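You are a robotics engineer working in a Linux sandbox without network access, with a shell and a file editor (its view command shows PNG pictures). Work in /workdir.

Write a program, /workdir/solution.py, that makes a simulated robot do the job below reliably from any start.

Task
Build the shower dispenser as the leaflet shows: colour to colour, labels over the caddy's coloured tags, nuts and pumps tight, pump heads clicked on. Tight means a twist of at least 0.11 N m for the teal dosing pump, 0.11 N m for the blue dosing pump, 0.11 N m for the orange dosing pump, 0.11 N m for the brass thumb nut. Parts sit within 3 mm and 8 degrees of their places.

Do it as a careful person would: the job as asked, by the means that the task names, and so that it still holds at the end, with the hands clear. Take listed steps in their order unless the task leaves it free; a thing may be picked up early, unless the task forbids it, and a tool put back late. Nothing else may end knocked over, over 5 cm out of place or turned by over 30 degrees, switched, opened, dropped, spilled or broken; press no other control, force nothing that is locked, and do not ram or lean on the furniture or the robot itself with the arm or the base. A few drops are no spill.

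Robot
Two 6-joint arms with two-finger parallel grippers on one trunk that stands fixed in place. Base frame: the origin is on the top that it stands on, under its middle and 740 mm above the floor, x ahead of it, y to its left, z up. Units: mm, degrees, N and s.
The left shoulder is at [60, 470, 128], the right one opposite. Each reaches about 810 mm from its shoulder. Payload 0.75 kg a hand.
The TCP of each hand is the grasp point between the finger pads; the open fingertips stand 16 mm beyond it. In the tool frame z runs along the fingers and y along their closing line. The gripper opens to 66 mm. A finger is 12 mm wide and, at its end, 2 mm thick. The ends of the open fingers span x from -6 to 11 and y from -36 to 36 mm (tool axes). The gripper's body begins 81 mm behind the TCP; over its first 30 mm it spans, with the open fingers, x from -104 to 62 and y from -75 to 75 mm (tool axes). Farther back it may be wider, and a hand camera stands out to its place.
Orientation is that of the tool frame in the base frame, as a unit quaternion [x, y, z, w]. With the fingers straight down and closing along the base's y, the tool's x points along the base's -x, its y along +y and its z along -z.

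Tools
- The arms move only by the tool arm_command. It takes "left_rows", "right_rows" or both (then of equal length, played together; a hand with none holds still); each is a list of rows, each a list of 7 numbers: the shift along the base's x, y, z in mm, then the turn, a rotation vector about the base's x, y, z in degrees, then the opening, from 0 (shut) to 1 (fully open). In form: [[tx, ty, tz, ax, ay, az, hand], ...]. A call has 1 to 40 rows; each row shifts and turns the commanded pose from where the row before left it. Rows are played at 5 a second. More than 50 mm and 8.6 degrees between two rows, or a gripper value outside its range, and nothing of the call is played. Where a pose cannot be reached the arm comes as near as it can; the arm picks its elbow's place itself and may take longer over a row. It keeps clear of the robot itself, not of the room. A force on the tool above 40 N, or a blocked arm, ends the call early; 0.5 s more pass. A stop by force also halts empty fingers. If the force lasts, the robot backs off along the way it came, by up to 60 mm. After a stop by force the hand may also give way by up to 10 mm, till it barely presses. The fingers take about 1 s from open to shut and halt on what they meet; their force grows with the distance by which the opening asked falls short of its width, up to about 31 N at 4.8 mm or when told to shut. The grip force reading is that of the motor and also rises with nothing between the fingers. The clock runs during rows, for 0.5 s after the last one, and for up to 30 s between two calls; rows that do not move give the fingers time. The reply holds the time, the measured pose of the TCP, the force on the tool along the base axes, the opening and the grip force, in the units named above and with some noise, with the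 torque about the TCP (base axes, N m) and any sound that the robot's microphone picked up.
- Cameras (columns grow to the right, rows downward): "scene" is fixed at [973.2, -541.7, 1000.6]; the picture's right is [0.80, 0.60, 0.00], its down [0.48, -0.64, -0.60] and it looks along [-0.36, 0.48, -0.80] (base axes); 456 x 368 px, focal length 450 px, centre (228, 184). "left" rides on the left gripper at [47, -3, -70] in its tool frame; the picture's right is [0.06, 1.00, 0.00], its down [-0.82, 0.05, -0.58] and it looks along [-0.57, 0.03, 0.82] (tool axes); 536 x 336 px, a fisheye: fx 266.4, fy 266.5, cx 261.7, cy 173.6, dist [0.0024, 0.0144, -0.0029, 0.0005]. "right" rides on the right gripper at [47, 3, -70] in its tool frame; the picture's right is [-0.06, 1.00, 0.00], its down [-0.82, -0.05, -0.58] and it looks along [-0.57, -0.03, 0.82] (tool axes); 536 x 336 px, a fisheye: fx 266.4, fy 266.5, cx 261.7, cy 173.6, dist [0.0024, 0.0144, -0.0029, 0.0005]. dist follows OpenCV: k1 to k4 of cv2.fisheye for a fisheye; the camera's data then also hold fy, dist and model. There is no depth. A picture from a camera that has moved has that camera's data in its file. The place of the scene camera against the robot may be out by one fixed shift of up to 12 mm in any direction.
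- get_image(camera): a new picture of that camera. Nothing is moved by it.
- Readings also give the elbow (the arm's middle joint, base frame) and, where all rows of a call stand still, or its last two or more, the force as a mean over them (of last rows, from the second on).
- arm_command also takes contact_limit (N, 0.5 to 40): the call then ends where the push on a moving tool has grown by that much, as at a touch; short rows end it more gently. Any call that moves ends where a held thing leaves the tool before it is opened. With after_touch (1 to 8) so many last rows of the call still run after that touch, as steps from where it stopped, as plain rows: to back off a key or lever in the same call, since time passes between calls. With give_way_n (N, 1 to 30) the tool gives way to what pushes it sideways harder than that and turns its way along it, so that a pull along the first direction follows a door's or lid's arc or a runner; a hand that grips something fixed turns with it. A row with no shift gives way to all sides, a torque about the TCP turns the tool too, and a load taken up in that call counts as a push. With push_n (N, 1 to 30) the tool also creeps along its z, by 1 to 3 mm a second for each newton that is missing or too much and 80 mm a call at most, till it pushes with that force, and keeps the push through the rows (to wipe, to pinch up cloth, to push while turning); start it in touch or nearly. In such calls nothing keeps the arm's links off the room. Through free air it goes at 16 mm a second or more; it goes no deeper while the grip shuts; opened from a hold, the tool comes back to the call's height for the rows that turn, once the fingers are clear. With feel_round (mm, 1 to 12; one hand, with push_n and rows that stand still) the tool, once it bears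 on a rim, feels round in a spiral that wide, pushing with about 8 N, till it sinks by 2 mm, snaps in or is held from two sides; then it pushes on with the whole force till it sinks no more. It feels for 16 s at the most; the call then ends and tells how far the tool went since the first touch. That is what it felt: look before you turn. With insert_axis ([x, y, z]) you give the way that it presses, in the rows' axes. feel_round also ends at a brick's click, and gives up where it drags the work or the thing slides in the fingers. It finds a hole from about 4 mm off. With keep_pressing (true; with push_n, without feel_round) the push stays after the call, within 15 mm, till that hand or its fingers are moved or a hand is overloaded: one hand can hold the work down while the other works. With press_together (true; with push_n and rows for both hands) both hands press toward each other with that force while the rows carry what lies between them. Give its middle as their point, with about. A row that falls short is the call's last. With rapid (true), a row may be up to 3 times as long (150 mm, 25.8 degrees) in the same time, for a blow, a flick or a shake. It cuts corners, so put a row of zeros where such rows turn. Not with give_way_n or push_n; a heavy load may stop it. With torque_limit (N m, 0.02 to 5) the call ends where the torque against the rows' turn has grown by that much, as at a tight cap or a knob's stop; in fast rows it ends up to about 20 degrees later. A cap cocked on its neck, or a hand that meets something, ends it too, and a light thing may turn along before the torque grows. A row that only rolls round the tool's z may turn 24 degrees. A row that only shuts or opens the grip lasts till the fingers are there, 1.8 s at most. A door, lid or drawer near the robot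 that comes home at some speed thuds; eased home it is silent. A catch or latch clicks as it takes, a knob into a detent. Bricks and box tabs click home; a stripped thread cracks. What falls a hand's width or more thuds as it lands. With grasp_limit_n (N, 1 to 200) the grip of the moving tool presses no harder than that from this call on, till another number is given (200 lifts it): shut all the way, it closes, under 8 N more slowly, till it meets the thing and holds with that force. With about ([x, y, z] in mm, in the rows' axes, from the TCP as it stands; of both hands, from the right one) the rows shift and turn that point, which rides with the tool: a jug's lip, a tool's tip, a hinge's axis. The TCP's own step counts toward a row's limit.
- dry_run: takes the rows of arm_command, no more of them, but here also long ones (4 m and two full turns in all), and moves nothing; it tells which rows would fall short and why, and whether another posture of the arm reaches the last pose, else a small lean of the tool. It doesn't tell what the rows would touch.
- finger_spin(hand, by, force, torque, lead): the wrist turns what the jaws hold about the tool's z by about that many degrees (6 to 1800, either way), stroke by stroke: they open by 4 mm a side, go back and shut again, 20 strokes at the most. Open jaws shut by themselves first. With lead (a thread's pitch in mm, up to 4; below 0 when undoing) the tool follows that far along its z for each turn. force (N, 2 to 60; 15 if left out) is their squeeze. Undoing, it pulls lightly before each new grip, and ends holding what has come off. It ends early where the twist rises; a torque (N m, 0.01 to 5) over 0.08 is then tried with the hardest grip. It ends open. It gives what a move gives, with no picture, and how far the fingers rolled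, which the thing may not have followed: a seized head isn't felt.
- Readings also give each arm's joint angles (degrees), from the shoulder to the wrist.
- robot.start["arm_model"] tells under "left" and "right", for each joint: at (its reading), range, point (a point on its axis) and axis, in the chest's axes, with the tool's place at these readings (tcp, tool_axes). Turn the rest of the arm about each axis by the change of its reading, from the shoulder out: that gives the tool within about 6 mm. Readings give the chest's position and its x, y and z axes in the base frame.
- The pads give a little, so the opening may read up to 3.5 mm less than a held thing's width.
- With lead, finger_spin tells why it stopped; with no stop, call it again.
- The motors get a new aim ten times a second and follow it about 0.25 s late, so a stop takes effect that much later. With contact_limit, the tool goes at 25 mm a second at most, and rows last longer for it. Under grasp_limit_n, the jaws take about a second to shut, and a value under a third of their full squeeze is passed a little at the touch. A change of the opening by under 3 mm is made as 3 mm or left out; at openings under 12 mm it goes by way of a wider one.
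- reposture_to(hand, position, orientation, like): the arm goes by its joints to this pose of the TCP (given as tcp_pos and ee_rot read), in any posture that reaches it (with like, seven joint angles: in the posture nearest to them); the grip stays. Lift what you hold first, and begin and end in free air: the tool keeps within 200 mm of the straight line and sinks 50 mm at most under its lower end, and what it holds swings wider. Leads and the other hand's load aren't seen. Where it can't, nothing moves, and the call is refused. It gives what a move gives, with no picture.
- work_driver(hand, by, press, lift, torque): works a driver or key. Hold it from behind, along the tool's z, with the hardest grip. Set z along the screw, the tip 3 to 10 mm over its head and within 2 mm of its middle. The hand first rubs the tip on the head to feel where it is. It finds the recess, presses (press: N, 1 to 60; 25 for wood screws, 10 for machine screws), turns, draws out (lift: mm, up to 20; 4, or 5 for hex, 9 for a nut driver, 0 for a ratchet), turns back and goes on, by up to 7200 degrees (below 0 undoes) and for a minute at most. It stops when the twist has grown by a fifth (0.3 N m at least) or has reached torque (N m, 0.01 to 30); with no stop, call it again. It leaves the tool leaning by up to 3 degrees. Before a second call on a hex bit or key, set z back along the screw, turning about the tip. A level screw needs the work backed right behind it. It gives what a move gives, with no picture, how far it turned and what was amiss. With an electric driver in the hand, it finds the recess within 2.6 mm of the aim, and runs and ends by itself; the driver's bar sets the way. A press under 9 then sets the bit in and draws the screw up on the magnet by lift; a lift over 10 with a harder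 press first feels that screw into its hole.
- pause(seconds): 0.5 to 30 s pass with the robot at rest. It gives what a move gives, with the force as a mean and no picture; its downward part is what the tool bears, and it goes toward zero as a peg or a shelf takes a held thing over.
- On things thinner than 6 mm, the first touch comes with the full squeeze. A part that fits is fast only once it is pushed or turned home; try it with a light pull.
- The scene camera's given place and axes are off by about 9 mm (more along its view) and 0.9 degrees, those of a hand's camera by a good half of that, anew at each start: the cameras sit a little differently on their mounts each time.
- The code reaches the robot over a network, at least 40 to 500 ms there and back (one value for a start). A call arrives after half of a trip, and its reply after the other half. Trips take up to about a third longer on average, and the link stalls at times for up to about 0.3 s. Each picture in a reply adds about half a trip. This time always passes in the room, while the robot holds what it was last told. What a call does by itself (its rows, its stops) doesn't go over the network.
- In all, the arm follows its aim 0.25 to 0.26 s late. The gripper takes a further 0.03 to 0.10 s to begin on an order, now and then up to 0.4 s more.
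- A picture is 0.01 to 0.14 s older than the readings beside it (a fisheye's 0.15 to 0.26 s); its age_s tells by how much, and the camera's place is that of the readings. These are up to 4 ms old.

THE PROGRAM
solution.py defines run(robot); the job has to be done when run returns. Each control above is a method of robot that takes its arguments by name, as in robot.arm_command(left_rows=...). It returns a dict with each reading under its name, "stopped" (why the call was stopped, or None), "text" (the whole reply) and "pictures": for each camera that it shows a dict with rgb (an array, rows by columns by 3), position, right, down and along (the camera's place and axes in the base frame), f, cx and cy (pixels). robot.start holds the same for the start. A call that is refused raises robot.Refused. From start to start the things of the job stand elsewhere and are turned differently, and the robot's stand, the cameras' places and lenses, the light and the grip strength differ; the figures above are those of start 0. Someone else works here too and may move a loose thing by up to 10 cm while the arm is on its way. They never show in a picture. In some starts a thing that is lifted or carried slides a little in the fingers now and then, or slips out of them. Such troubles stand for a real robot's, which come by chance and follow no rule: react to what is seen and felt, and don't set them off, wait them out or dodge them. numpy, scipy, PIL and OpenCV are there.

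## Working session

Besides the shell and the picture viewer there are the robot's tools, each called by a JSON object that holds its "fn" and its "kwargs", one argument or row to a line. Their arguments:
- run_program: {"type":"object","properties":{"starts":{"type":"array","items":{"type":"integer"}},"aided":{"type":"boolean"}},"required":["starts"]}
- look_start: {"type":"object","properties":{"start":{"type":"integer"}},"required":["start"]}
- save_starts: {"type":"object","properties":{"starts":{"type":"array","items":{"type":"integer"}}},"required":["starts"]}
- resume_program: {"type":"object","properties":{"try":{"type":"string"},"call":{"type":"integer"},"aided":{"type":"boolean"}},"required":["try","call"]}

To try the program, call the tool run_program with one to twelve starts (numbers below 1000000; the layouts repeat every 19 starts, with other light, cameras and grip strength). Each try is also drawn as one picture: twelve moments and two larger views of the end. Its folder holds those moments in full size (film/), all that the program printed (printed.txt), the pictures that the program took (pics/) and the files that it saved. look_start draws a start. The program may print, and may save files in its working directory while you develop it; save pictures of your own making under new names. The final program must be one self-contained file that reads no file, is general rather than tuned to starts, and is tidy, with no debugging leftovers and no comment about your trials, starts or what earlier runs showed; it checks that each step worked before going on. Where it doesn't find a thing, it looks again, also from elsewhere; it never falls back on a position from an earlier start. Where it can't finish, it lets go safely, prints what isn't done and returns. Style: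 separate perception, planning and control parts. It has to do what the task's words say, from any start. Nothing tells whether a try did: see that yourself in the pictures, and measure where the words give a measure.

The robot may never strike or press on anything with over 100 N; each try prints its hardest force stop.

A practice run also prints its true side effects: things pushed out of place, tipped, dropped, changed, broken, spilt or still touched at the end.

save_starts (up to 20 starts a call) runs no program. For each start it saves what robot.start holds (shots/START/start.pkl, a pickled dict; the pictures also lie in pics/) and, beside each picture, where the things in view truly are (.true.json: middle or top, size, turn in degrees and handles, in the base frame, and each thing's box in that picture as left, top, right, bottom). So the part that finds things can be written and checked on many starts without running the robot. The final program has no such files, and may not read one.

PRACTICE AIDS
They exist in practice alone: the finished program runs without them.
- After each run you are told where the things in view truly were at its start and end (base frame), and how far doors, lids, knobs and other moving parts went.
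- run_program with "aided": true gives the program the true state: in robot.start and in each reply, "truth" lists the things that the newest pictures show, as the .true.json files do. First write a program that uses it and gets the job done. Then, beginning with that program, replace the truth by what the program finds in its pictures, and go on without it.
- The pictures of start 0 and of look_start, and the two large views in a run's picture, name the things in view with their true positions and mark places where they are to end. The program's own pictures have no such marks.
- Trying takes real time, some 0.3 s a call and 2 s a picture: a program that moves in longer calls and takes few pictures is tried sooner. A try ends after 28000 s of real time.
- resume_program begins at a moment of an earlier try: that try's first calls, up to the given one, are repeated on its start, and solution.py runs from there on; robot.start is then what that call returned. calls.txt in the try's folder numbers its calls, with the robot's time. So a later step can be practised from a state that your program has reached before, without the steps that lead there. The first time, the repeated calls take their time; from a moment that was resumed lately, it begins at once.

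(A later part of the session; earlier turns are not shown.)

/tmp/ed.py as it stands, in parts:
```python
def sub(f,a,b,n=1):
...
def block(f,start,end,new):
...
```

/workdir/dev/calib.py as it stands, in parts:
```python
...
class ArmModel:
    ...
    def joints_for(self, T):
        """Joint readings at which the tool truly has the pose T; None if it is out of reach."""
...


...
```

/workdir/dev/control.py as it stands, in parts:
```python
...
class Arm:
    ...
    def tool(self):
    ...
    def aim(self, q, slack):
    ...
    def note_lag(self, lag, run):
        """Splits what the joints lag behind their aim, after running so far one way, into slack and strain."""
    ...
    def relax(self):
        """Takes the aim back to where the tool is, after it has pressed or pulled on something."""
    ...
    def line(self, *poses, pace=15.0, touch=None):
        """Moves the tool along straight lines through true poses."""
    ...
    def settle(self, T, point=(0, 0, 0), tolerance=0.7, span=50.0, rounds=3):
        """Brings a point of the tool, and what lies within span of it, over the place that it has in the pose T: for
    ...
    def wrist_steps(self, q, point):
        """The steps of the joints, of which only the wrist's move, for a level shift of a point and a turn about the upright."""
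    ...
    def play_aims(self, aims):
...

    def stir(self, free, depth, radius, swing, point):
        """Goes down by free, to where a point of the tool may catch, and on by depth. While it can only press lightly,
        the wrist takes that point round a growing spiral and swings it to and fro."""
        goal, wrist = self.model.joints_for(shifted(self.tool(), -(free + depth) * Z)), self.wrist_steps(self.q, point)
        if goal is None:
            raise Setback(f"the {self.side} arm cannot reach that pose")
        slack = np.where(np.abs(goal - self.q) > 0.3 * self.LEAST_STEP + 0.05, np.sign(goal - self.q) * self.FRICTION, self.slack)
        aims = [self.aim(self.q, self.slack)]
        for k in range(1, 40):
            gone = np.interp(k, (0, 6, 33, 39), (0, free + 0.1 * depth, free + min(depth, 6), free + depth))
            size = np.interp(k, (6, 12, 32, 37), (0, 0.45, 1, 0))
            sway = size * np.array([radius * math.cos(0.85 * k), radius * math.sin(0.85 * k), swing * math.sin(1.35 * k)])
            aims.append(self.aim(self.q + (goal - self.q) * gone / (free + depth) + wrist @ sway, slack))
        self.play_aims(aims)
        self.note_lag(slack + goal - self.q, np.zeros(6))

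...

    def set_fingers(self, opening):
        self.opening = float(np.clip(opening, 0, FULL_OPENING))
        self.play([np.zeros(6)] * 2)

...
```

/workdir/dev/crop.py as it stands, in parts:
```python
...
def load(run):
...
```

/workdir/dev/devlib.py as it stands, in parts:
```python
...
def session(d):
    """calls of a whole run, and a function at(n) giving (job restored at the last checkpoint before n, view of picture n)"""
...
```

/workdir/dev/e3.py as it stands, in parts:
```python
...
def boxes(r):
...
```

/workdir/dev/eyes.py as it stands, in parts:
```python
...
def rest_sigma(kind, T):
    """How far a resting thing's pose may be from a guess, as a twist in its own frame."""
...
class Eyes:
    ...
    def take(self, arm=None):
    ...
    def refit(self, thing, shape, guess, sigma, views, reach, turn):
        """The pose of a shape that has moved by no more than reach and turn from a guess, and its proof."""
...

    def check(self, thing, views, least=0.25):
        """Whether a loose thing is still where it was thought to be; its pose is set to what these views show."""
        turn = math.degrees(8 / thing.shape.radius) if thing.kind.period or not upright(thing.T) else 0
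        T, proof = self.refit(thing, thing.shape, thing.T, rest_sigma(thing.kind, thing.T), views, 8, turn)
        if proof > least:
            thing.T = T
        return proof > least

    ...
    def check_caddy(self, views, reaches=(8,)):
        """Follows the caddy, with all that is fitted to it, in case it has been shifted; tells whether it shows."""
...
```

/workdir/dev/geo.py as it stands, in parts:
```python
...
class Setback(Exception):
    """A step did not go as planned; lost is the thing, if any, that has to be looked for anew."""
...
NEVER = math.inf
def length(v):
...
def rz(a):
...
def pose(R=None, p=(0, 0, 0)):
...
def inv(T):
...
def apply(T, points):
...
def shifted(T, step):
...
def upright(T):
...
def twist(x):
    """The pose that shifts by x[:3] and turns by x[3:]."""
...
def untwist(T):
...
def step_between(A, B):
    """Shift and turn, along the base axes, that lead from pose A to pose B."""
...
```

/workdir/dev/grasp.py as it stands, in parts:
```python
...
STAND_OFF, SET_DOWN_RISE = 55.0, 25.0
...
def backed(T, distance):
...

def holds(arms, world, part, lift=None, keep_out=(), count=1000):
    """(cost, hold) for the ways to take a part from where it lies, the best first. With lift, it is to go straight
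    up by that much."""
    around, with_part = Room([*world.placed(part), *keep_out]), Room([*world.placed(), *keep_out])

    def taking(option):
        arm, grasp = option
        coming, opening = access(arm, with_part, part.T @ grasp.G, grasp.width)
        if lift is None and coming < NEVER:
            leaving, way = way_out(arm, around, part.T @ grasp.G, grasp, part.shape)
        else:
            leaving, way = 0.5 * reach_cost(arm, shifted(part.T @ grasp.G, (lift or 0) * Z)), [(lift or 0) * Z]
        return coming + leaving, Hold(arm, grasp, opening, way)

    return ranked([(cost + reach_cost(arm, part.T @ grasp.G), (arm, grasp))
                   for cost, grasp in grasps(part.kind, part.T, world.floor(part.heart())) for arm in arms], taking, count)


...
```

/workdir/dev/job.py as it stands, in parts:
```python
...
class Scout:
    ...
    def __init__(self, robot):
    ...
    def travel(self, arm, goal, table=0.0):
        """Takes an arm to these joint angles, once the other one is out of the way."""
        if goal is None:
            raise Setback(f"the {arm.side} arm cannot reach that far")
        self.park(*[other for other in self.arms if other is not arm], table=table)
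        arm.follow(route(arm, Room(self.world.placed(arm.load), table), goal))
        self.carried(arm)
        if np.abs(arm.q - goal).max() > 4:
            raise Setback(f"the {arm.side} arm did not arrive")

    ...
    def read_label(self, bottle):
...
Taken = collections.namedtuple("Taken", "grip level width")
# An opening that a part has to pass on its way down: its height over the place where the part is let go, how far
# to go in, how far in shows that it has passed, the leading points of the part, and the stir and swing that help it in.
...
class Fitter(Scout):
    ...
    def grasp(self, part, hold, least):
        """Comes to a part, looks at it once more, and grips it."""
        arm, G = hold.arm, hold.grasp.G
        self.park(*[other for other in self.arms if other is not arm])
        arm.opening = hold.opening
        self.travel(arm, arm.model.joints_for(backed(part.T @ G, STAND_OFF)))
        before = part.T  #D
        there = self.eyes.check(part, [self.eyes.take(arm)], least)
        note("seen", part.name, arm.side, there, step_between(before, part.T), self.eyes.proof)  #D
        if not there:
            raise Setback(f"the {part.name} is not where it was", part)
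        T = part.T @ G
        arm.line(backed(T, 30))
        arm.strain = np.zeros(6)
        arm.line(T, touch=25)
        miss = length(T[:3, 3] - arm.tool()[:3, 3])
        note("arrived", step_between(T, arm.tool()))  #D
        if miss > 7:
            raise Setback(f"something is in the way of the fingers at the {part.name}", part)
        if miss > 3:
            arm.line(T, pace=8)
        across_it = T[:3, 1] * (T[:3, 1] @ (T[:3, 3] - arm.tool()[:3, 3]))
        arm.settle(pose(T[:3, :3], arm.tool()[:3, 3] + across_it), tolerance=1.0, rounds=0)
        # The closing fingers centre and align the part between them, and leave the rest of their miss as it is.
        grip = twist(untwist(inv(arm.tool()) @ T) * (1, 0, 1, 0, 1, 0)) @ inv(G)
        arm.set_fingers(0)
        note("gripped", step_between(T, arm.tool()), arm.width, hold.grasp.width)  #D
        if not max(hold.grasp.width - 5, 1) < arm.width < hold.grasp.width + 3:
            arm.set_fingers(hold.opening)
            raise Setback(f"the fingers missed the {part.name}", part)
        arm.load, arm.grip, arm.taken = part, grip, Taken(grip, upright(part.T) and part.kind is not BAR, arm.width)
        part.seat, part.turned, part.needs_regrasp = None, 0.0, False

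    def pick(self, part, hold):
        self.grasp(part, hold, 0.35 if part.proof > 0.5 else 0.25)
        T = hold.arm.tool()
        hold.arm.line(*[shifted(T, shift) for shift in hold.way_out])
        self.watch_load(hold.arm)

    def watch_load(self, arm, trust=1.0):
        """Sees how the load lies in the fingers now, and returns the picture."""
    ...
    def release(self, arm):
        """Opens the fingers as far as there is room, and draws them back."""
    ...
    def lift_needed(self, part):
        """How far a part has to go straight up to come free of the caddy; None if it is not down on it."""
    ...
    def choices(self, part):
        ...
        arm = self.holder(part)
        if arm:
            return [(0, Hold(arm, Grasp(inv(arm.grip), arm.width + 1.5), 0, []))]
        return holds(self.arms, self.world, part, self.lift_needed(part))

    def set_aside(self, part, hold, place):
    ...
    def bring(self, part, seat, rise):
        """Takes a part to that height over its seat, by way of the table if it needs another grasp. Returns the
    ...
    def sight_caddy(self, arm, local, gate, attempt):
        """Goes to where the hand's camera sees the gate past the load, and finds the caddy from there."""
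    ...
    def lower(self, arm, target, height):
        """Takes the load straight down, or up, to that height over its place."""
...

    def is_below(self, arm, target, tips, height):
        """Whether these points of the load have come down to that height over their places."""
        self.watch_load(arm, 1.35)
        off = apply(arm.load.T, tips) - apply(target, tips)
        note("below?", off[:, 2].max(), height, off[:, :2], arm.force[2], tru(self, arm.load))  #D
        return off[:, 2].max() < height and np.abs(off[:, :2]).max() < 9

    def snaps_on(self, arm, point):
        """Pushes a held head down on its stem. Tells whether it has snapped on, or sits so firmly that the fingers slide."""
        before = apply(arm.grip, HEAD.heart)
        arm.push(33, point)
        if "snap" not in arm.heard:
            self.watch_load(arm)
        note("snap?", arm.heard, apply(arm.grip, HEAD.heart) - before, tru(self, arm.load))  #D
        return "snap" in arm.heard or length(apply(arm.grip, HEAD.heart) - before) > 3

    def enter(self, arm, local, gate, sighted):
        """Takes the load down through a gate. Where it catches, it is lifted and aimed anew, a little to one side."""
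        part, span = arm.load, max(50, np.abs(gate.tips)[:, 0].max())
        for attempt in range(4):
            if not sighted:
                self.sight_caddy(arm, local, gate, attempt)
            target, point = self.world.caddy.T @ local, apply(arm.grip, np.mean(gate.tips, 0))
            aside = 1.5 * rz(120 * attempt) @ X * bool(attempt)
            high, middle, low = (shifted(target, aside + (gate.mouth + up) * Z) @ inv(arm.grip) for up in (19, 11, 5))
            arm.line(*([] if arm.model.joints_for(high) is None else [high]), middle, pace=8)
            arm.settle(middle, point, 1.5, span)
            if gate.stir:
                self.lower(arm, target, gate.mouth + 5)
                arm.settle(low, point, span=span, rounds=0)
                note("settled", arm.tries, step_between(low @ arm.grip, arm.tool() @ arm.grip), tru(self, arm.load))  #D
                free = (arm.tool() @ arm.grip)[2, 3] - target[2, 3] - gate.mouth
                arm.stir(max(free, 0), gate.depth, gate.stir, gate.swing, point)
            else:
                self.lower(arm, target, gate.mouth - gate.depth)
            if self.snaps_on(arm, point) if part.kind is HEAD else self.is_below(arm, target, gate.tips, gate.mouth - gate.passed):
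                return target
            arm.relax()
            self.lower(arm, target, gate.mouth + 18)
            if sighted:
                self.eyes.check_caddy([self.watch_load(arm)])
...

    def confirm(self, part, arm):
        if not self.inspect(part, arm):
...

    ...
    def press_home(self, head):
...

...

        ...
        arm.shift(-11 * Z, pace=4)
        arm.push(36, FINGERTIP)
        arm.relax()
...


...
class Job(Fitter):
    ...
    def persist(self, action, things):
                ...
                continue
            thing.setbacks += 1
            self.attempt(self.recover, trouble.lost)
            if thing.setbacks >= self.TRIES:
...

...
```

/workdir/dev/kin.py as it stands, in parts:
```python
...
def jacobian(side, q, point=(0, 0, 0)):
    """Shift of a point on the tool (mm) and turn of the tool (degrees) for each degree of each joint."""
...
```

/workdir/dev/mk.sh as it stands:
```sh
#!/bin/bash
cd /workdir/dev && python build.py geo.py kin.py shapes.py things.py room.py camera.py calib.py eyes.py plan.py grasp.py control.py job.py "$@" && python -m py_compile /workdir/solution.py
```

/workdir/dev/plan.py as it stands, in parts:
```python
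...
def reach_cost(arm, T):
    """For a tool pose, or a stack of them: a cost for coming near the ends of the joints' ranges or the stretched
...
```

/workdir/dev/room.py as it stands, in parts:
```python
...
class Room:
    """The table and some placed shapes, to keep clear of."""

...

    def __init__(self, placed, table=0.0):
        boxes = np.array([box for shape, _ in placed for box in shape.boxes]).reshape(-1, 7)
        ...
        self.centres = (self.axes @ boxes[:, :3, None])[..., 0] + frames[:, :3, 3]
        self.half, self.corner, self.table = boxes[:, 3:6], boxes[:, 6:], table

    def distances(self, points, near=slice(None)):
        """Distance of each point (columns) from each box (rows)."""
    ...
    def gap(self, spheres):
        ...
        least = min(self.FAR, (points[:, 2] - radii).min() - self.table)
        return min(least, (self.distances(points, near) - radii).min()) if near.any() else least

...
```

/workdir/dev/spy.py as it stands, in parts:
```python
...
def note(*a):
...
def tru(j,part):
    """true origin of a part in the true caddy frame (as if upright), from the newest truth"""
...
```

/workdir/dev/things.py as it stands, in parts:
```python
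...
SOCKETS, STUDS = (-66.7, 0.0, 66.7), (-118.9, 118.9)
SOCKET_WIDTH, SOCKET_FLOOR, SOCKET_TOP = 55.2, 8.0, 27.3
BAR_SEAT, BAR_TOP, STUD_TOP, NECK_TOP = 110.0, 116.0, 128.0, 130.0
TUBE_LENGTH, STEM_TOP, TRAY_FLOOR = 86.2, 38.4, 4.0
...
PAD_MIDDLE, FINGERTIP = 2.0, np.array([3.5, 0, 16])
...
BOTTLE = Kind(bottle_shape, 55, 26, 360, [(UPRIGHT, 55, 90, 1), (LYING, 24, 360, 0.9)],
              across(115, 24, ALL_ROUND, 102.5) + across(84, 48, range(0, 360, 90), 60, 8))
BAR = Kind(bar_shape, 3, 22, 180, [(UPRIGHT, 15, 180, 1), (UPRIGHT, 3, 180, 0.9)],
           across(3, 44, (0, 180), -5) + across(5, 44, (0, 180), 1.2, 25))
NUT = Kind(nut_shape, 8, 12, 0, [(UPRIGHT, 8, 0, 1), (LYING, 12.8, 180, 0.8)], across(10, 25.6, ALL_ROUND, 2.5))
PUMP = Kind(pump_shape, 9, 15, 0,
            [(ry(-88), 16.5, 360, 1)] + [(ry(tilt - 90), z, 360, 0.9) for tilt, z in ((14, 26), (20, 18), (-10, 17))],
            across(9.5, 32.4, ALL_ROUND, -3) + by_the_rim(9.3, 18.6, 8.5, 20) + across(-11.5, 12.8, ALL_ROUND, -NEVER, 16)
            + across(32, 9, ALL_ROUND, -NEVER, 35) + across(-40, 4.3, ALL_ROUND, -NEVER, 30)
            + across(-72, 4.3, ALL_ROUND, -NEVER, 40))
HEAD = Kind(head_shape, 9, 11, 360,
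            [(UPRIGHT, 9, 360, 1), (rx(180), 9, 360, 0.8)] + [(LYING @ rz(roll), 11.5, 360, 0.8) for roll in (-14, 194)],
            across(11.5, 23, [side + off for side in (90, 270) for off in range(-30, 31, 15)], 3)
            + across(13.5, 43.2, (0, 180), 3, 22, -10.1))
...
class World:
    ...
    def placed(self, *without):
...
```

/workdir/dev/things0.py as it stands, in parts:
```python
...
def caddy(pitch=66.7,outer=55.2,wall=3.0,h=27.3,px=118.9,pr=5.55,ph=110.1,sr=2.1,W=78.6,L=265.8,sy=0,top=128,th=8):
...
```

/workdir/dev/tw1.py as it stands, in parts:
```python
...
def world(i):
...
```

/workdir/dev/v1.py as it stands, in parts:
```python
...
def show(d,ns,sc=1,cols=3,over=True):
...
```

```bash
cd /workdir/dev; cp -r . /tmp/dev_backup_0540 2>/dev/null; cat > /tmp/p1.py <<'EOF'
import sys; sys.path.insert(0,'/workdir/dev')
from ed import *
# ---- room leeway
sub('room.py','''    """The table and some placed shapes, to keep clear of."""''','''    """The table and some placed shapes, to keep clear of, or to brush by no more than the leeway."""''')
sub('room.py','def __init__(self, placed, table=0.0):','def __init__(self, placed, table=0.0, leeway=0.0):')
sub('room.py','self.half, self.corner, self.table = boxes[:, 3:6], boxes[:, 6:], table','self.half, self.corner, self.table, self.leeway = boxes[:, 3:6], boxes[:, 6:], table, leeway')
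sub('room.py','return min(least, (self.distances(points, near) - radii).min()) if near.any() else least','return self.leeway + (min(least, (self.distances(points, near) - radii).min()) if near.any() else least)')
sub('grasp.py','def holds(arms, world, part, lift=None, keep_out=(), count=1000):','def holds(arms, world, part, lift=None, keep_out=(), count=1000, leeway=0.0):')
sub('grasp.py','around, with_part = Room([*world.placed(part), *keep_out]), Room([*world.placed(), *keep_out])','around, with_part = (Room([*placed, *keep_out], leeway=leeway) for placed in (world.placed(part), world.placed()))')
sub('job.py','''        return holds(self.arms, self.world, part, self.lift_needed(part))
''','''        found = (holds(self.arms, self.world, part, self.lift_needed(part), leeway=leeway) for leeway in (0, 1.5, 3))
        return next(filter(None, found), [])
''')
# ---- arrival
sub('job.py','''        if np.abs(arm.q - goal).max() > 4:
''','''        miss = step_between(arm.tool(), arm.model.tool(goal))
        if length(miss[:3]) > 20 or length(miss[3:]) > 5:
''')
# ---- check prior
sub('eyes.py','''    def check(self, thing, views, least=0.25):
        """Whether a loose thing is still where it was thought to be; its pose is set to what these views show."""
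        turn = math.degrees(8 / thing.shape.radius) if thing.kind.period or not upright(thing.T) else 0
        T, proof = self.refit(thing, thing.shape, thing.T, rest_sigma(thing.kind, thing.T), views, 8, turn)
''','''    def check(self, thing, views, least=0.25, doubt=6.0):
        """Whether a loose thing is still where it was thought to be, and turned within about doubt of that; its pose
        is set to what these views show."""
        turn = math.degrees(8 / thing.shape.radius) if thing.kind.period or not upright(thing.T) else 0
        sigma = np.minimum(rest_sigma(thing.kind, thing.T), np.repeat((NEVER, doubt), 3))
        T, proof = self.refit(thing, thing.shape, thing.T, sigma, views, 8, turn)
''')
block('job.py','''        self.travel(arm, arm.model.joints_for(backed(part.T @ G, STAND_OFF)))''','''        arm.line(backed(T, 30))''','''        planned = part.T @ G
        self.travel(arm, arm.model.joints_for(backed(planned, STAND_OFF)))
        before = part.T  #D
        there = self.eyes.check(part, [self.eyes.take(arm)], least, 2.0 if part.kind is PUMP else 6.0)
        note("seen", part.name, arm.side, there, step_between(before, part.T), self.eyes.proof)  #D
        if not there:
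            raise Setback(f"the {part.name} is not where it was", part)
        T = part.T @ G
        if max(reach_cost(arm, backed(T, back)) for back in (0, 30)) == NEVER:
            T = pose(planned[:3, :3], T[:3, 3])
''')
sub('job.py','grip = twist(untwist(inv(arm.tool()) @ T) * (1, 0, 1, 0, 1, 0)) @ inv(G)','grip = twist(untwist(inv(arm.tool()) @ part.T @ G) * (1, 0, 1, 0, 1, 0)) @ inv(G)')
sub('job.py','self.grasp(part, hold, 0.35 if part.proof > 0.5 else 0.25)','self.grasp(part, hold, 0.18 if part.setbacks else 0.35 if part.proof > 0.5 else 0.25)')
sub('job.py','''            thing.setbacks += 1
''','''            for troubled in {thing, trouble.lost or thing}:
                troubled.setbacks += 1
''')
# ---- gates
block('job.py','# An opening that a part has to pass','PITCH = ','''# An opening that a part has to pass on its way down. Heights count from where the part is let go: that of the mouth
# and, for each stage of going in, the one to aim for and the one that shows that the part has got there. The tips are
# the part's leading points; stir and swing help it in where it catches.
Gate = collections.namedtuple("Gate", "mouth stages tips stir swing")
# How a part goes on: its heights on the caddy when let go and when home, the rise from which it is let down, and the gates.
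Mount = collections.namedtuple("Mount", "loose home rise gates")
MOUNTS = {
    BOTTLE: Mount(SOCKET_FLOOR, SOCKET_FLOOR, 40, [Gate(19.3, ((10, 15.5), (-4, 4)), [0 * Z], 4.5, 2)]),
    BAR: Mount(BAR_SEAT, BAR_SEAT, 40, [Gate(20, ((9, 14.5), (-3, 4)), [x * X for x in STUDS], 4.5, 1.3)]),
    NUT: Mount(BAR_TOP + 6, BAR_TOP, 28, [Gate(6, ((-2.5, 3.0),), [0 * Z], 4.5, 0)]),
    PUMP: Mount(123, 117, 110, [Gate(93.2, ((58, 78),), [-TUBE_LENGTH * Z], 0, 0), Gate(7, ((-2.5, 3.5),), [0 * Z], 4, 0)]),
    HEAD: Mount(153, 147, 26, [Gate(2.4, (), [0 * Z], 3, 0)])}
''')
block('job.py','    def is_below(self','    def confirm(self','''    def is_below(self, arm, target, tips, height):
        """Whether these points of the load have come down to that height over their places."""
        self.watch_load(arm, 1.35)
        off = apply(arm.load.T, tips) - apply(target, tips)
        note("below?", off[:, 2], height, off[:, :2], arm.force[2], tru(self, arm.load))  #D
        return off[:, 2].mean() < height and np.abs(off[:, :2]).max() < 9

    def sinks(self, arm, target, gate, aim, passed):
        """Takes the load down by one stage, stirring it if it catches. Tells whether it has got there."""
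        self.lower(arm, target, aim)
        if self.is_below(arm, target, gate.tips, passed):
            return True
        arm.relax()
        if gate.stir:
            arm.stir(np.clip(arm.load.T[2, 3] - target[2, 3] - aim, 4, 11), gate.stir, gate.swing, apply(arm.grip, np.mean(gate.tips, 0)))
        return gate.stir and self.is_below(arm, target, gate.tips, passed)

    def snaps_on(self, arm, target):
        """Pushes a held head down on its stem. Tells whether it has snapped on or, if the fingers slide on it first,
        stands straight on the stem."""
        before = apply(arm.grip, HEAD.heart)
        self.lower(arm, target, -2.5)
        arm.push(33, 8, arm.grip[:3, 3])
        if "snap" in arm.heard:
            note("snapped", tru(self, arm.load))  #D
            return True
        self.watch_load(arm)
        off = step_between(target, arm.load.T)
        note("snap?", off, apply(arm.grip, HEAD.heart) - before, tru(self, arm.load))  #D
        return length(apply(arm.grip, HEAD.heart) - before) > 3 and length(off[:2]) < 3 and length(off[3:]) < 5

    def enter(self, arm, local, gate, sighted):
        """Takes the load down through a gate. Where it catches, it is lifted and aimed anew, a little to one side."""
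        part, span = arm.load, max(50, np.abs(gate.tips)[:, 0].max())
        for attempt in range(4):
            if not sighted:
                self.sight_caddy(arm, local, gate, attempt)
            target, point = self.world.caddy.T @ local, apply(arm.grip, np.mean(gate.tips, 0))
            aside = 1.2 * rz(120 * attempt) @ X * (attempt > 1)
            high, middle, low = (shifted(target, aside + (gate.mouth + up) * Z) @ inv(arm.grip) for up in (19, 11, 5))
            arm.line(*([] if arm.model.joints_for(high) is None else [high]), middle, pace=8)
            arm.settle(middle, point, 1.5, span)
            if gate.stir:
                self.lower(arm, target, gate.mouth + 5)
                arm.settle(low, point, span=span, rounds=0)
                note("settled", arm.tries, step_between(low @ arm.grip, arm.tool() @ arm.grip), tru(self, arm.load))  #D
            if all(self.sinks(arm, target, gate, *stage) for stage in gate.stages):
                if part.kind is not HEAD or self.snaps_on(arm, target):
                    return
            arm.relax()
            self.lower(arm, target, gate.mouth + 18)
            if sighted:
                self.eyes.check_caddy([self.watch_load(arm)])
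        part.needs_regrasp = True
        raise Setback(f"the {part.name} does not go on")

    def put_on(self, part, x):
        """Puts a part on the caddy, that far along it, and sees that it sits there."""
        mount = MOUNTS[part.kind]
        if part.kind is BOTTLE and not part.label_read:
            self.read_label(part)
        arm, local = self.bring(part, (x, 0, mount.loose), mount.rise)
        arm.heard = ""
        for gate in mount.gates:
            self.enter(arm, local, gate, gate is not mount.gates[0])
        part.clicked = part.kind is HEAD and "snap" in arm.heard
        self.release(arm)
        part.seat = np.array([x, 0, mount.home if part.clicked else mount.loose])
        part.T = self.world.caddy.T @ pose(p=part.seat)
        self.confirm(part, arm)

''')
block('control.py','    def stir(self','    def set_fingers','''    def stir(self, depth, radius, swing, point):
        """Goes down by depth. While a point of the tool that has caught can only press lightly, the wrist takes it
        round a growing spiral and swings it to and fro."""
        goal, wrist = self.model.joints_for(shifted(self.tool(), -depth * Z)), self.wrist_steps(self.q, point)
        if goal is None:
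            raise Setback(f"the {self.side} arm cannot reach that pose")
        slack = np.where(np.abs(goal - self.q) > 0.3 * self.LEAST_STEP + 0.05, np.sign(goal - self.q) * self.FRICTION, self.slack)
        aims = [self.aim(self.q, self.slack)]
        for k in range(1, 40):
            share = np.interp(k, (0, 3, 33, 39), (0, 0.1, min(1, 6 / depth), 1))
            size = np.interp(k, (2, 8, 32, 37), (0, 0.4, 1, 0))
            sway = size * np.array([radius * math.cos(0.85 * k), radius * math.sin(0.85 * k), swing * math.sin(1.35 * k)])
            aims.append(self.aim(self.q + share * (goal - self.q) + wrist @ sway, slack))
        self.play_aims(aims)
        self.note_lag(slack + goal - self.q, np.zeros(6))

    def push(self, most, farthest, point):
        """Leans down on a point of the tool, harder and harder, till a snap is heard, or the force (N) or the depth is
        reached. Each joint is aimed on by as much as it will give, so that the tool stays straight."""
        per_newton = -self.GIVE * np.degrees(jacobian(self.side, self.q, point)[2]) / 1000
        q, start, force = self.q + self.strain, self.tool(), 0.0
        while force < most and "snap" not in self.heard and self.force[2] < 33 and start[2, 3] - self.tool()[2, 3] < farthest:
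            self.play_aims([self.aim(q + (force + more) * per_newton, self.slack) for more in (0, 1.5, 3)])
            force += 3
        self.strain = q + force * per_newton - self.q
        note("pushed", force, self.force, self.heard, step_between(start, self.tool()))  #D

''')
sub('job.py','arm.push(36, FINGERTIP)','arm.push(36, 14, FINGERTIP)')
EOF
python /tmp/p1.py && ./mk.sh spy.py m_a.py && cat tg9.py && cat kin.py calib.py
```

```text
from devlib import *
import kin, grasp, plan, calib, collections
C,at=session('027_start11'); j,v=at(460); w=j.world; p=w.pumps[0]
print(p.T[:3,3],azimuth(p.T[:,2]),p.T[2,2])
def why(skew=0,T0=p.T):
    p.T=turned(T0,skew,PUMP.heart)
    around,withp=Room(w.placed(p)),Room(w.placed()); R=collections.defaultdict(list); arm=j.arms[0]
    for c,g in grasps(p.kind,p.T,w.floor(p.heart())):
        T=p.T@g.G; k=(g.width,round((g.G[2,3])/20))
        if reach_cost(arm,T)==NEVER: R[k+('reach',)].append(T); continue
        if reach_cost(arm,backed(T,STAND_OFF))==NEVER: R[k+('standoff',)].append(T); continue
        if access(arm,withp,T,g.width)[0]==NEVER:
            o=g.width+9; gaps=[Room([(t.shape,t.T)],-99).hand_gap(T,o) for t in w.things()]+[Room([]).hand_gap(T,o)]; i=int(np.argmin(gaps))
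            R[k+('access',)].append((round(gaps[i],1),([t.name for t in w.things()]+['table'])[i],T[:3,2].round(1).tolist())); continue
        R[k+('ok' if way_out(arm,around,T,g,p.shape)[0]<NEVER else 'out',)].append(T)
    for k,x in sorted(R.items()): print(skew,k,len(x),sorted(x,reverse=True)[:3] if k[-1]=='access' else '')
why()
print('---- by hand clearance only')
withp=Room(w.placed()); arm=j.arms[0]; out=[]
for g in p.kind.grips:
  for back in (0,5,10):
    T=backed(p.T@g.G,back)
    if T[2,2]>0: continue
    gap=withp.hand_gap(T,g.width+9)
    if gap>-1: out.append((g.width,round(g.G[2,3]),round(gap,1),back,T[:3,2].round(2).tolist(),'xup' if T[2,0]>0 else 'xdn',arm.model.rough_joints(T).round().tolist())); break
for o in out[:60]: print(o)
print(len(out))
from geo import *
# ======================================================================================
# Kinematics
# ======================================================================================

SIDES = ("left", "right")
SIGN = {"left": -1.0, "right": 1.0}
SHOULDER = {"left": np.array([60.0, 470.0, 128.0]), "right": np.array([60.0, -470.0, 128.0])}
UPPER_ARM = np.array([59.5, 0.0, 300.0])
FOREARM, HAND = 300.0, 199.8
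JOINT_LOW = np.array([-150.0, -90.0, 17.0, -125.0, -100.0, -173.0])
JOINT_HIGH = np.array([150.0, 69.0, 168.0, 125.0, 122.0, 173.0])
FULL_OPENING = 66.0


def chain(side, q):
    """Tool pose, joint axes and a point on each axis, for six joint angles."""
    s, shoulder = SIGN[side], SHOULDER[side]
    turret = rz(s * q[0])
    elbow = shoulder + turret @ ry(q[1]) @ UPPER_ARM
    forearm = turret @ ry(q[1] + q[2])
    wrist = elbow + FOREARM * forearm[:, 2]
    fork = forearm @ rz(s * q[3])
    R = fork @ ry(q[4]) @ rz(s * q[5])
    axes = np.array([s * Z, turret[:, 1], turret[:, 1], s * forearm[:, 2], fork[:, 1], s * R[:, 2]])
    return pose(R, wrist + HAND * R[:, 2]), axes, np.array([shoulder, shoulder, elbow, wrist, wrist, wrist])


def fk(side, q):
    return chain(side, q)[0]


def jacobian(side, q, point=(0, 0, 0)):
    """Shift of a point on the tool (mm) and turn of the tool (degrees) for each degree of each joint."""
    T, axes, points = chain(side, q)
    return np.vstack([np.radians(np.cross(axes, apply(T, point) - points)).T, axes.T])


def weight_torques(side, q):
    """Torque (N m) that the arm's own weight puts on each joint."""
    T, axes, points = chain(side, q)
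    masses = [(points[1:3].mean(0), 0.8, 2), (points[2:4].mean(0), 0.75, 3), (apply(T, (-10, 0, -120)), 0.9, 6)]
    torques = np.zeros(6)
    for centre, mass, joints in masses:
        lever = (centre - points[:joints]) / 1000
        torques[:joints] += 9.81 * mass * (lever[:, 0] * axes[:joints, 1] - lever[:, 1] * axes[:joints, 0])
    return torques


def ik(side, T):
    """Joint angles for a tool pose, or a stack of them, with the elbow up and the wrist bent back only where it
    has to be; not-a-number where it is out of reach."""
    s = SIGN[side]
    x, y, z = np.moveaxis(T[..., :3, 3] - HAND * T[..., :3, 2] - SHOULDER[side], -1, 0)
    upper, crank = length(UPPER_ARM), math.atan2(UPPER_ARM[0], UPPER_ARM[2])
    c = (x * x + y * y + z * z - upper ** 2 - FOREARM ** 2) / (2 * upper * FOREARM)
    bend = np.arccos(np.where(np.abs(c) > 1, np.nan, c))
    lean = np.arctan2(np.hypot(x, y), z) - np.arctan2(FOREARM * np.sin(bend), upper + FOREARM * c)
    heading, pitch = np.arctan2(y, x)[..., None], (lean + bend)[..., None]
    outward = np.cos(heading) * T[..., 0, :3] + np.sin(heading) * T[..., 1, :3]
    across = np.cos(heading) * T[..., 1, 2:3] - np.sin(heading) * T[..., 0, 2:3]
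    under = np.cos(pitch) * outward - np.sin(pitch) * T[..., 2, :3]
    along = np.sin(pitch) * outward + np.cos(pitch) * T[..., 2, :3]
    q = np.degrees(np.stack([s * heading[..., 0], lean - crank, bend + crank, s * np.arctan2(across[..., 0], under[..., 2]),
                             np.arccos(along[..., 2].clip(-1, 1)), s * np.arctan2(along[..., 1], -along[..., 0])], -1))
    return np.where(np.abs(q[..., 3:4]) > 152, q * (1, 1, 1, 1, -1, 1) - np.sign(q) * (0, 0, 0, 180, 0, 180), q)


def within_limits(q, margin=0.0):
    """Whether joint angles are within their ranges and the wrist is not straight."""
    return np.all((q > JOINT_LOW + margin) & (q < JOINT_HIGH - margin), axis=-1) & (np.abs(q[..., 4]) > 9 + margin)


def joints_near(side, T, q):
    """Joint angles that give the pose T, found from angles close to them."""
    q = np.array(q, float)
    scale = np.array([1, 1, 1, 4, 4, 4.0])
    for _ in range(4):
        J = jacobian(side, q) * scale[:, None]
        q += np.linalg.solve(J.T @ J + 0.003 * np.eye(6), J.T @ (step_between(fk(side, q), T) * scale))
    return q
from camera import *
# ======================================================================================
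# Perception: where hands, cameras and things truly are
# ======================================================================================


class ArmModel:
    """Turns joint readings into true poses. Its errors are the joints' offsets, their flex under weight, a twist of
    the shoulder, the lengths of the two long links, and a twist of the camera on its mount."""

    SIGMA = np.r_[1.5, 1.5, 2, 3, 3, 5,  1e-3, 0.03, 0.15, 0.3, 0.3, 0.4,  4, 4, 2, 0.2, 0.2, 1e-3,  1, 1,
                  4, 4, 7, 0.4, 0.4, 0.4]

    def __init__(self, side, mount):
        self.side, self.given_mount = side, mount
        self.errors = np.zeros(len(self.SIGMA))

    def tool(self, q, errors=None, weight=None):
        e = self.errors if errors is None else errors
        weight = weight_torques(self.side, q) if weight is None else weight
        T, _, points = chain(self.side, q + e[:6] + e[6:12] * weight)
        T = shifted(T, e[18] * unit(points[2] - points[1]) + e[19] * unit(points[3] - points[2]) - points[0])
        return shifted(twist(e[12:18]) @ T, points[0])

    def mount(self, errors=None):
        return self.given_mount @ twist((self.errors if errors is None else errors)[20:])

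    def camera(self, view, errors=None):
        return self.tool(view.joints, errors, view.weight) @ self.mount(errors)

    def rough_joints(self, T):
        """Joint readings for a tool pose, or a stack of them, leaving out the smaller errors."""
        shoulder = pose(p=SHOULDER[self.side])
        return ik(self.side, shoulder @ inv(shoulder @ twist(self.errors[12:18])) @ T) - self.errors[:6]

    def joints_for(self, T):
        """Joint readings at which the tool truly has the pose T; None if it is out of reach."""
        q = self.rough_joints(T)
        for _ in range(2 if within_limits(q) else 0):
            q += np.linalg.solve(jacobian(self.side, q), step_between(self.tool(q), T))
        return q if within_limits(q) else None


class SceneModel:
    """The fixed camera; its errors are a twist of its given place."""

    SIGMA = np.array([10, 10, 15, 0.8, 0.8, 0.8])

    def __init__(self):
        self.errors = np.zeros(6)

    def camera(self, view, errors=None):
        return view.given @ twist(self.errors if errors is None else errors)


def small_twists(poses):
    turns = poses[:, [2, 0, 1], [1, 2, 0]] - poses[:, [1, 2, 0], [2, 0, 1]]
    return np.c_[poses[:, :3, 3], np.degrees(turns / 2)]


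def calibrate(models, groups):
    """Sets the models' errors so that all sightings agree, and returns the things' poses. A group is (guess, sigma,
    sightings) of one thing that stood still; without a guess, the sightings are of the fingers."""
    sizes = [len(m.errors) for m in models] + [6] * len(groups)
    spans = [slice(end - size, end) for size, end in zip(sizes, np.cumsum(sizes))]
    sigma = np.concatenate([m.SIGMA for m in models] + [s for _, s, _ in groups])
    x = np.concatenate([m.errors for m in models] + [np.zeros(6 * len(groups))])
    links = [(s, guess, spans[models.index(s.view.model)], span, s.equations(0.25, 0.08))
             for (guess, _, seen), span in zip(groups, spans[len(models):]) for s in seen]
    for tolerance in (1000, 100, 30, 10, 5, 4, 4):
        H, g, eyes = np.diag(1 / sigma ** 2), x / sigma ** 2, {}
        for s, guess, own, thing, (A, b) in links:
            model, key = s.view.model, (id(s.view), guess is None)
            if key not in eyes:
                nudged = x[own] + 0.01 * np.eye(len(x[own]) + 1, len(x[own]), -1)
                eyes[key] = np.array([inv(model.mount(e) if guess is None else model.camera(s.view, e)) for e in nudged])
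            seen = eyes[key] if guess is None else eyes[key] @ guess @ twist(x[thing])
            r = A @ untwist(inv(s.T) @ seen[0]) - b
            J = np.zeros((6, len(x)))
            J[:, own] = A @ small_twists(inv(seen[0]) @ seen[1:]).T / 0.01
            J[:, thing] = 0 if guess is None else A
            s.misfit = length(r)
            weight = 1 / (1 + r @ r / tolerance ** 2)
            H, g = H + weight * J.T @ J, g + weight * J.T @ r
        x -= np.linalg.solve(H, g)
    for model, span in zip(models, spans):
        model.errors = x[span]
    return [None if guess is None else guess @ twist(x[span]) for (guess, _, _), span in zip(groups, spans[len(models):])]


def fuse(guess, sigma, sightings):
    """The pose of a thing, believed to lie within sigma of the guess, from sightings by cameras of known place."""
    T, prior = guess, precision(sigma)
    equations = [s.equations(*s.view.doubt) for s in sightings]
    for tolerance in (100, 10, 4, 4):
        H, g = prior.copy(), prior @ untwist(inv(guess) @ T)
        for s, (A, b) in zip(sightings, equations):
            r = A @ untwist(inv(s.view.camera @ s.T) @ T) - b
            s.misfit = length(r)
            weight = 1 / (1 + r @ r / tolerance ** 2)
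            H, g = H + weight * A.T @ A, g + weight * A.T @ r
        T = T @ twist(-np.linalg.solve(H, g))
    return T
```

```bash
cd /workdir/dev; grep -n "teal pump" /workdir/runs/027_start11/log.txt | cut -c1-200 | head -20; cat > tg10.py <<'EOF'
from devlib import *
C,at=session('027_start11')
import re
L=[l for l in open('/workdir/runs/027_start11/log.txt') if ' seen teal pump ' in l]
for l in L:
    n=int(l.split()[0][1:]); j,v=at(n); p=j.world.pumps[0]; T0=p.T.copy()
    for doubt in (6,2,1):
        p.T=T0; ok=j.eyes.check(p,[v],0.18,doubt); print(n,doubt,ok,step_between(T0,p.T),round(j.eyes.proof,2))
    p.T=T0
    for lee in (0,1.5,3):
        t=time.time(); H=holds(j.arms,j.world,p,leeway=lee); print(lee,len(H),[(round(c),h.grasp.width,h.opening,(p.T@h.grasp.G)[:3,2].round(2).tolist()) for c,h in H[:4]],round(time.time()-t,1))
    break
EOF
python tg10.py
```

```text
130:#458 plan teal pump 1 inf 129.36 None (left 18.60 [304.5 397.2])
131:#460 seen teal pump left True [2.7 -0.2 -0.1 -1.1 0.0 6.5] 0.49
175:#623 plan teal pump 0 inf inf None None
176:#623 SETBACK there is no way to take the teal pump to its place
177:#631 plan teal pump 0 inf inf None None
178:#631 SETBACK there is no way to take the teal pump to its place
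179:#639 plan teal pump 0 inf inf None None
180:#639 SETBACK there is no way to take the teal pump to its place
181:#647 plan teal pump 0 inf inf None None
182:#647 SETBACK there is no way to take the teal pump to its place
206:<run_path>.Setback: there is no way to take the teal pump to its place
212:#661 end teal pump || true [403.0, 255.0, 20.0] yaw -23.0 tilt 90
215:#664 end teal pump head || true [515.0, 254.0, 13.0] yaw 90.0 tilt 0
460 6 True [ 2.7 -0.2 -0.1 -1.1  0.   6.5] 0.49
460 2 True [ 2.7 -0.4 -0.1 -1.2 -0.   6.3] 0.48
460 1 True [ 3.1 -0.9 -0.3 -1.2  0.2  5.7] 0.49
0 1 [(101, 18.6, 27.6, [0.79, -0.31, -0.53])] 0.9
1.5 1 [(101, 18.6, 27.6, [0.79, -0.31, -0.53])] 0.9
3 1 [(98, 18.6, 34.6, [0.79, -0.31, -0.53])] 1.0
```

```bash
cd /workdir/dev; python tg9.py 2>&1 | cut -c1-170 | head -70; cat v1.py; python v1.py 027_start11 460
```

```text
[420.7 274.8  20.3] 66.94785611776553 0.043423013393930655
0 (4.3, -4, 'access') 56 [(np.float64(-3.6), 'locking bar', [0.4, -0.3, -0.9]), (np.float64(-3.8), 'parts tray', [0.3, -0.5, -0.8]), (np.float64(-4.1), 'parts tray', [-0.
0 (4.3, -4, 'standoff') 3 
0 (4.3, -3, 'access') 38 [(np.float64(-5.9), 'parts tray', [-0.5, 0.1, -0.9]), (np.float64(-7.2), 'parts tray', [-0.5, -0.1, -0.8]), (np.float64(-7.7), 'parts tray', [-0.
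0 (4.3, -2, 'access') 112 [(np.float64(-1.7), 'parts tray', [0.6, 0.2, -0.8]), (np.float64(-2.1), 'parts tray', [-0.3, 0.5, -0.8]), (np.float64(-3.3), 'parts tray', [-0.1
0 (4.3, -2, 'reach') 2 
0 (4.3, -2, 'standoff') 5 
0 (9, 1, 'access') 34 [(np.float64(-4.9), 'parts tray', [0.6, 0.3, -0.7]), (np.float64(-6.9), 'parts tray', [0.6, 0.3, -0.7]), (np.float64(-8.9), 'parts tray', [0.4, 0.3,
0 (9, 1, 'reach') 2 
0 (9, 2, 'access') 86 [(np.float64(-3.1), 'parts tray', [-0.6, -0.3, -0.8]), (np.float64(-3.4), 'parts tray', [-0.3, -0.0, -1.0]), (np.float64(-3.8), 'parts tray', [-0.5,
0 (9, 2, 'reach') 2 
0 (12.8, -1, 'access') 65 [(np.float64(-3.1), 'parts tray', [0.5, -0.0, -0.8]), (np.float64(-3.4), 'parts tray', [0.5, -0.0, -0.8]), (np.float64(-3.4), 'parts tray', [-0.
0 (12.8, 0, 'access') 46 [(np.float64(-2.9), 'parts tray', [0.5, -0.2, -0.9]), (np.float64(-3.6), 'parts tray', [-0.5, -0.1, -0.8]), (np.float64(-3.8), 'parts tray', [0.3
0 (18.6, 0, 'access') 21 [(np.float64(0.3), 'table', [0.8, -0.3, -0.4]), (np.float64(0.1), 'parts tray', [0.5, -0.2, -0.9]), (np.float64(-1.5), 'parts tray', [-0.4, 0.2, 
0 (18.6, 0, 'ok') 1 
0 (18.6, 0, 'out') 1 
0 (18.6, 0, 'reach') 45 
0 (18.6, 0, 'standoff') 8 
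0 (32.4, 0, 'access') 28 [(np.float64(-3.6), 'parts tray', [0.4, 0.3, -0.9]), (np.float64(-4.6), 'parts tray', [0.3, 0.1, -0.9]), (np.float64(-5.6), 'parts tray', [-0.1, 
0 (32.4, 1, 'access') 27 [(np.float64(-4.8), 'parts tray', [-0.3, -0.2, -0.9]), (np.float64(-6.8), 'parts tray', [-0.4, -0.3, -0.9]), (np.float64(-7.1), 'parts tray', [-0
---- by hand clearance only
(18.6, 9, np.float64(1.2), 5, [0.72, -0.28, -0.64], 'xup', [33.0, 4.0, 146.0, 23.0, -20.0, 158.0])
(18.6, 9, np.float64(-0.6), 5, [0.68, -0.26, -0.69], 'xup', [33.0, 3.0, 143.0, -146.0, 16.0, -33.0])
(18.6, 9, np.float64(1.3), 5, [0.63, -0.23, -0.74], 'xup', [32.0, 2.0, 140.0, -120.0, 11.0, -59.0])
(18.6, 9, np.float64(-0.5), 0, [0.58, -0.21, -0.78], 'xup', [32.0, 3.0, 137.0, -76.0, 9.0, -103.0])
(18.6, 9, np.float64(1.3), 0, [0.53, -0.19, -0.83], 'xup', [32.0, 3.0, 134.0, -39.0, 13.0, -140.0])
(18.6, 9, np.float64(0.1), 0, [0.48, -0.16, -0.86], 'xup', [31.0, 4.0, 131.0, -24.0, 18.0, -155.0])
(18.6, 9, np.float64(-0.6), 5, [0.12, -0.0, -0.99], 'xup', [30.0, 13.0, 109.0, -6.0, 54.0, -174.0])
(18.6, 9, np.float64(-1.0), 5, [0.05, 0.02, -1.0], 'xup', [29.0, 15.0, 105.0, -5.0, 59.0, -174.0])
(18.6, 9, np.float64(-0.0), 0, [-0.55, 0.27, -0.79], 'xdn', [28.0, 46.0, 61.0, -1.0, 112.0, -177.0])
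(18.6, 9, np.float64(1.6), 5, [-0.6, 0.29, -0.75], 'xdn', [27.0, 51.0, 54.0, -1.0, 119.0, -177.0])
(18.6, 9, np.float64(-0.4), 5, [-0.65, 0.31, -0.7], 'xdn', [27.0, 55.0, 48.0, -1.0, 124.0, -177.0])
(18.6, 9, np.float64(-0.3), 5, [-0.69, 0.32, -0.65], 'xdn', [27.0, 59.0, 42.0, -0.0, 130.0, -177.0])
(18.6, 9, np.float64(0.3), 0, [-0.73, 0.34, -0.59], 'xdn', [27.0, 63.0, 38.0, 0.0, 135.0, -176.0])
(18.6, 9, np.float64(-0.9), 5, [-0.77, 0.35, -0.53], 'xdn', [27.0, 71.0, 24.0, 1.0, 145.0, -176.0])
(18.6, 9, np.float64(0.3), 0, [0.85, -0.34, -0.4], 'xdn', [33.0, 14.0, 151.0, 11.0, -50.0, -9.0])
(18.6, 9, np.float64(2.1), 0, [0.82, -0.33, -0.46], 'xdn', [33.0, 11.0, 150.0, 12.0, -42.0, -10.0])
(18.6, 9, np.float64(2.1), 0, [0.79, -0.31, -0.53], 'xdn', [33.0, 8.0, 148.0, 15.0, -34.0, -13.0])
(18.6, 9, np.float64(-0.7), 0, [0.76, -0.29, -0.58], 'xdn', [33.0, 6.0, 146.0, 18.0, -26.0, -17.0])
(18.6, 9, np.float64(0.7), 5, [0.72, -0.28, -0.64], 'xdn', [33.0, 3.0, 145.0, 25.0, -18.0, -24.0])
(18.6, 9, np.float64(-0.2), 0, [0.68, -0.26, -0.69], 'xdn', [32.0, 4.0, 141.0, -144.0, 15.0, 145.0])
(18.6, 9, np.float64(0.9), 0, [0.63, -0.23, -0.74], 'xdn', [32.0, 3.0, 139.0, -116.0, 10.0, 117.0])
(18.6, 9, np.float64(1.4), 0, [0.58, -0.21, -0.78], 'xdn', [32.0, 3.0, 136.0, -67.0, 10.0, 67.0])
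(18.6, 9, np.float64(0.2), 0, [0.53, -0.19, -0.83], 'xdn', [31.0, 4.0, 132.0, -36.0, 14.0, 36.0])
(18.6, 9, np.float64(-0.9), 5, [0.12, -0.0, -0.99], 'xdn', [30.0, 14.0, 107.0, -6.0, 55.0, 6.0])
(18.6, 9, np.float64(0.0), 5, [-0.5, 0.25, -0.83], 'xup', [28.0, 45.0, 63.0, -2.0, 108.0, 3.0])
(18.6, 9, np.float64(0.7), 5, [-0.55, 0.27, -0.79], 'xup', [28.0, 48.0, 57.0, -1.0, 114.0, 3.0])
(18.6, 9, np.float64(0.3), 10, [-0.6, 0.29, -0.75], 'xup', [27.0, 53.0, 50.0, -1.0, 121.0, 3.0])
(18.6, 9, np.float64(0.7), 10, [-0.65, 0.31, -0.7], 'xup', [27.0, 57.0, 43.0, -1.0, 127.0, 3.0])
(12.8, -10, np.float64(-0.2), 10, [0.76, 0.08, -0.65], 'xdn', [49.0, 14.0, 132.0, -93.0, 40.0, -160.0])
(12.8, -10, np.float64(-0.7), 10, [0.67, -0.25, -0.7], 'xdn', [36.0, 8.0, 139.0, -137.0, 17.0, -129.0])
(12.8, -14, np.float64(-0.8), 10, [0.67, -0.25, -0.7], 'xup', [37.0, 8.0, 139.0, -135.0, 17.0, 50.0])
(9, 30, np.float64(-0.0), 10, [-0.75, -0.2, -0.64], 'xdn', [14.0, 50.0, 63.0, 21.0, 114.0, -88.0])
(9, 30, np.float64(-0.6), 10, [-0.73, -0.03, -0.68], 'xdn', [18.0, 50.0, 60.0, 14.0, 115.0, -88.0])
(9, 30, np.float64(1.0), 10, [-0.69, 0.14, -0.71], 'xdn', [21.0, 51.0, 58.0, 6.0, 117.0, -88.0])
(9, 34, np.float64(0.8), 10, [-0.69, 0.14, -0.71], 'xup', [21.0, 51.0, 58.0, 5.0, 117.0, 91.0])
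(9, 34, np.float64(-1.0), 5, [-0.73, -0.03, -0.68], 'xup', [17.0, 50.0, 62.0, 13.0, 114.0, 91.0])
(9, 34, np.float64(-0.7), 10, [-0.75, -0.2, -0.64], 'xup', [14.0, 50.0, 63.0, 21.0, 113.0, 91.0])
(4.3, -38, np.float64(-0.5), 10, [0.72, -0.09, -0.68], 'xdn', [48.0, 11.0, 134.0, -100.0, 31.0, -155.0])
(4.3, -42, np.float64(-0.9), 10, [0.67, -0.25, -0.7], 'xup', [42.0, 9.0, 137.0, -123.0, 20.0, 42.0])
(4.3, -42, np.float64(-0.2), 10, [0.72, -0.09, -0.68], 'xup', [49.0, 12.0, 134.0, -99.0, 31.0, 24.0])
40
from devlib import *
import sys
def show(d,ns,sc=1,cols=3,over=True):
    C,at=session(d); ims=[]
    for n in ns:
        j,v=at(n); a=v.arm; it=[]
        if a is not None and a.load is not None and over: it=[(a.load.shape,v.camera@inv(a.model.mount())@a.grip)]
        if over: it+=[(t.shape,t.T) for t in j.world.things(a and a.load) if t is j.world.caddy or t.kind in PART_KINDS]
        im=overlay(v.unblanked(),it,None,sc); ImageDraw.Draw(im).text((3,3),str(n),fill='yellow'); ims.append(im)
    tile(ims,cols)
if __name__=='__main__': show(sys.argv[1],list(map(int,sys.argv[2:])),cols=2)
```

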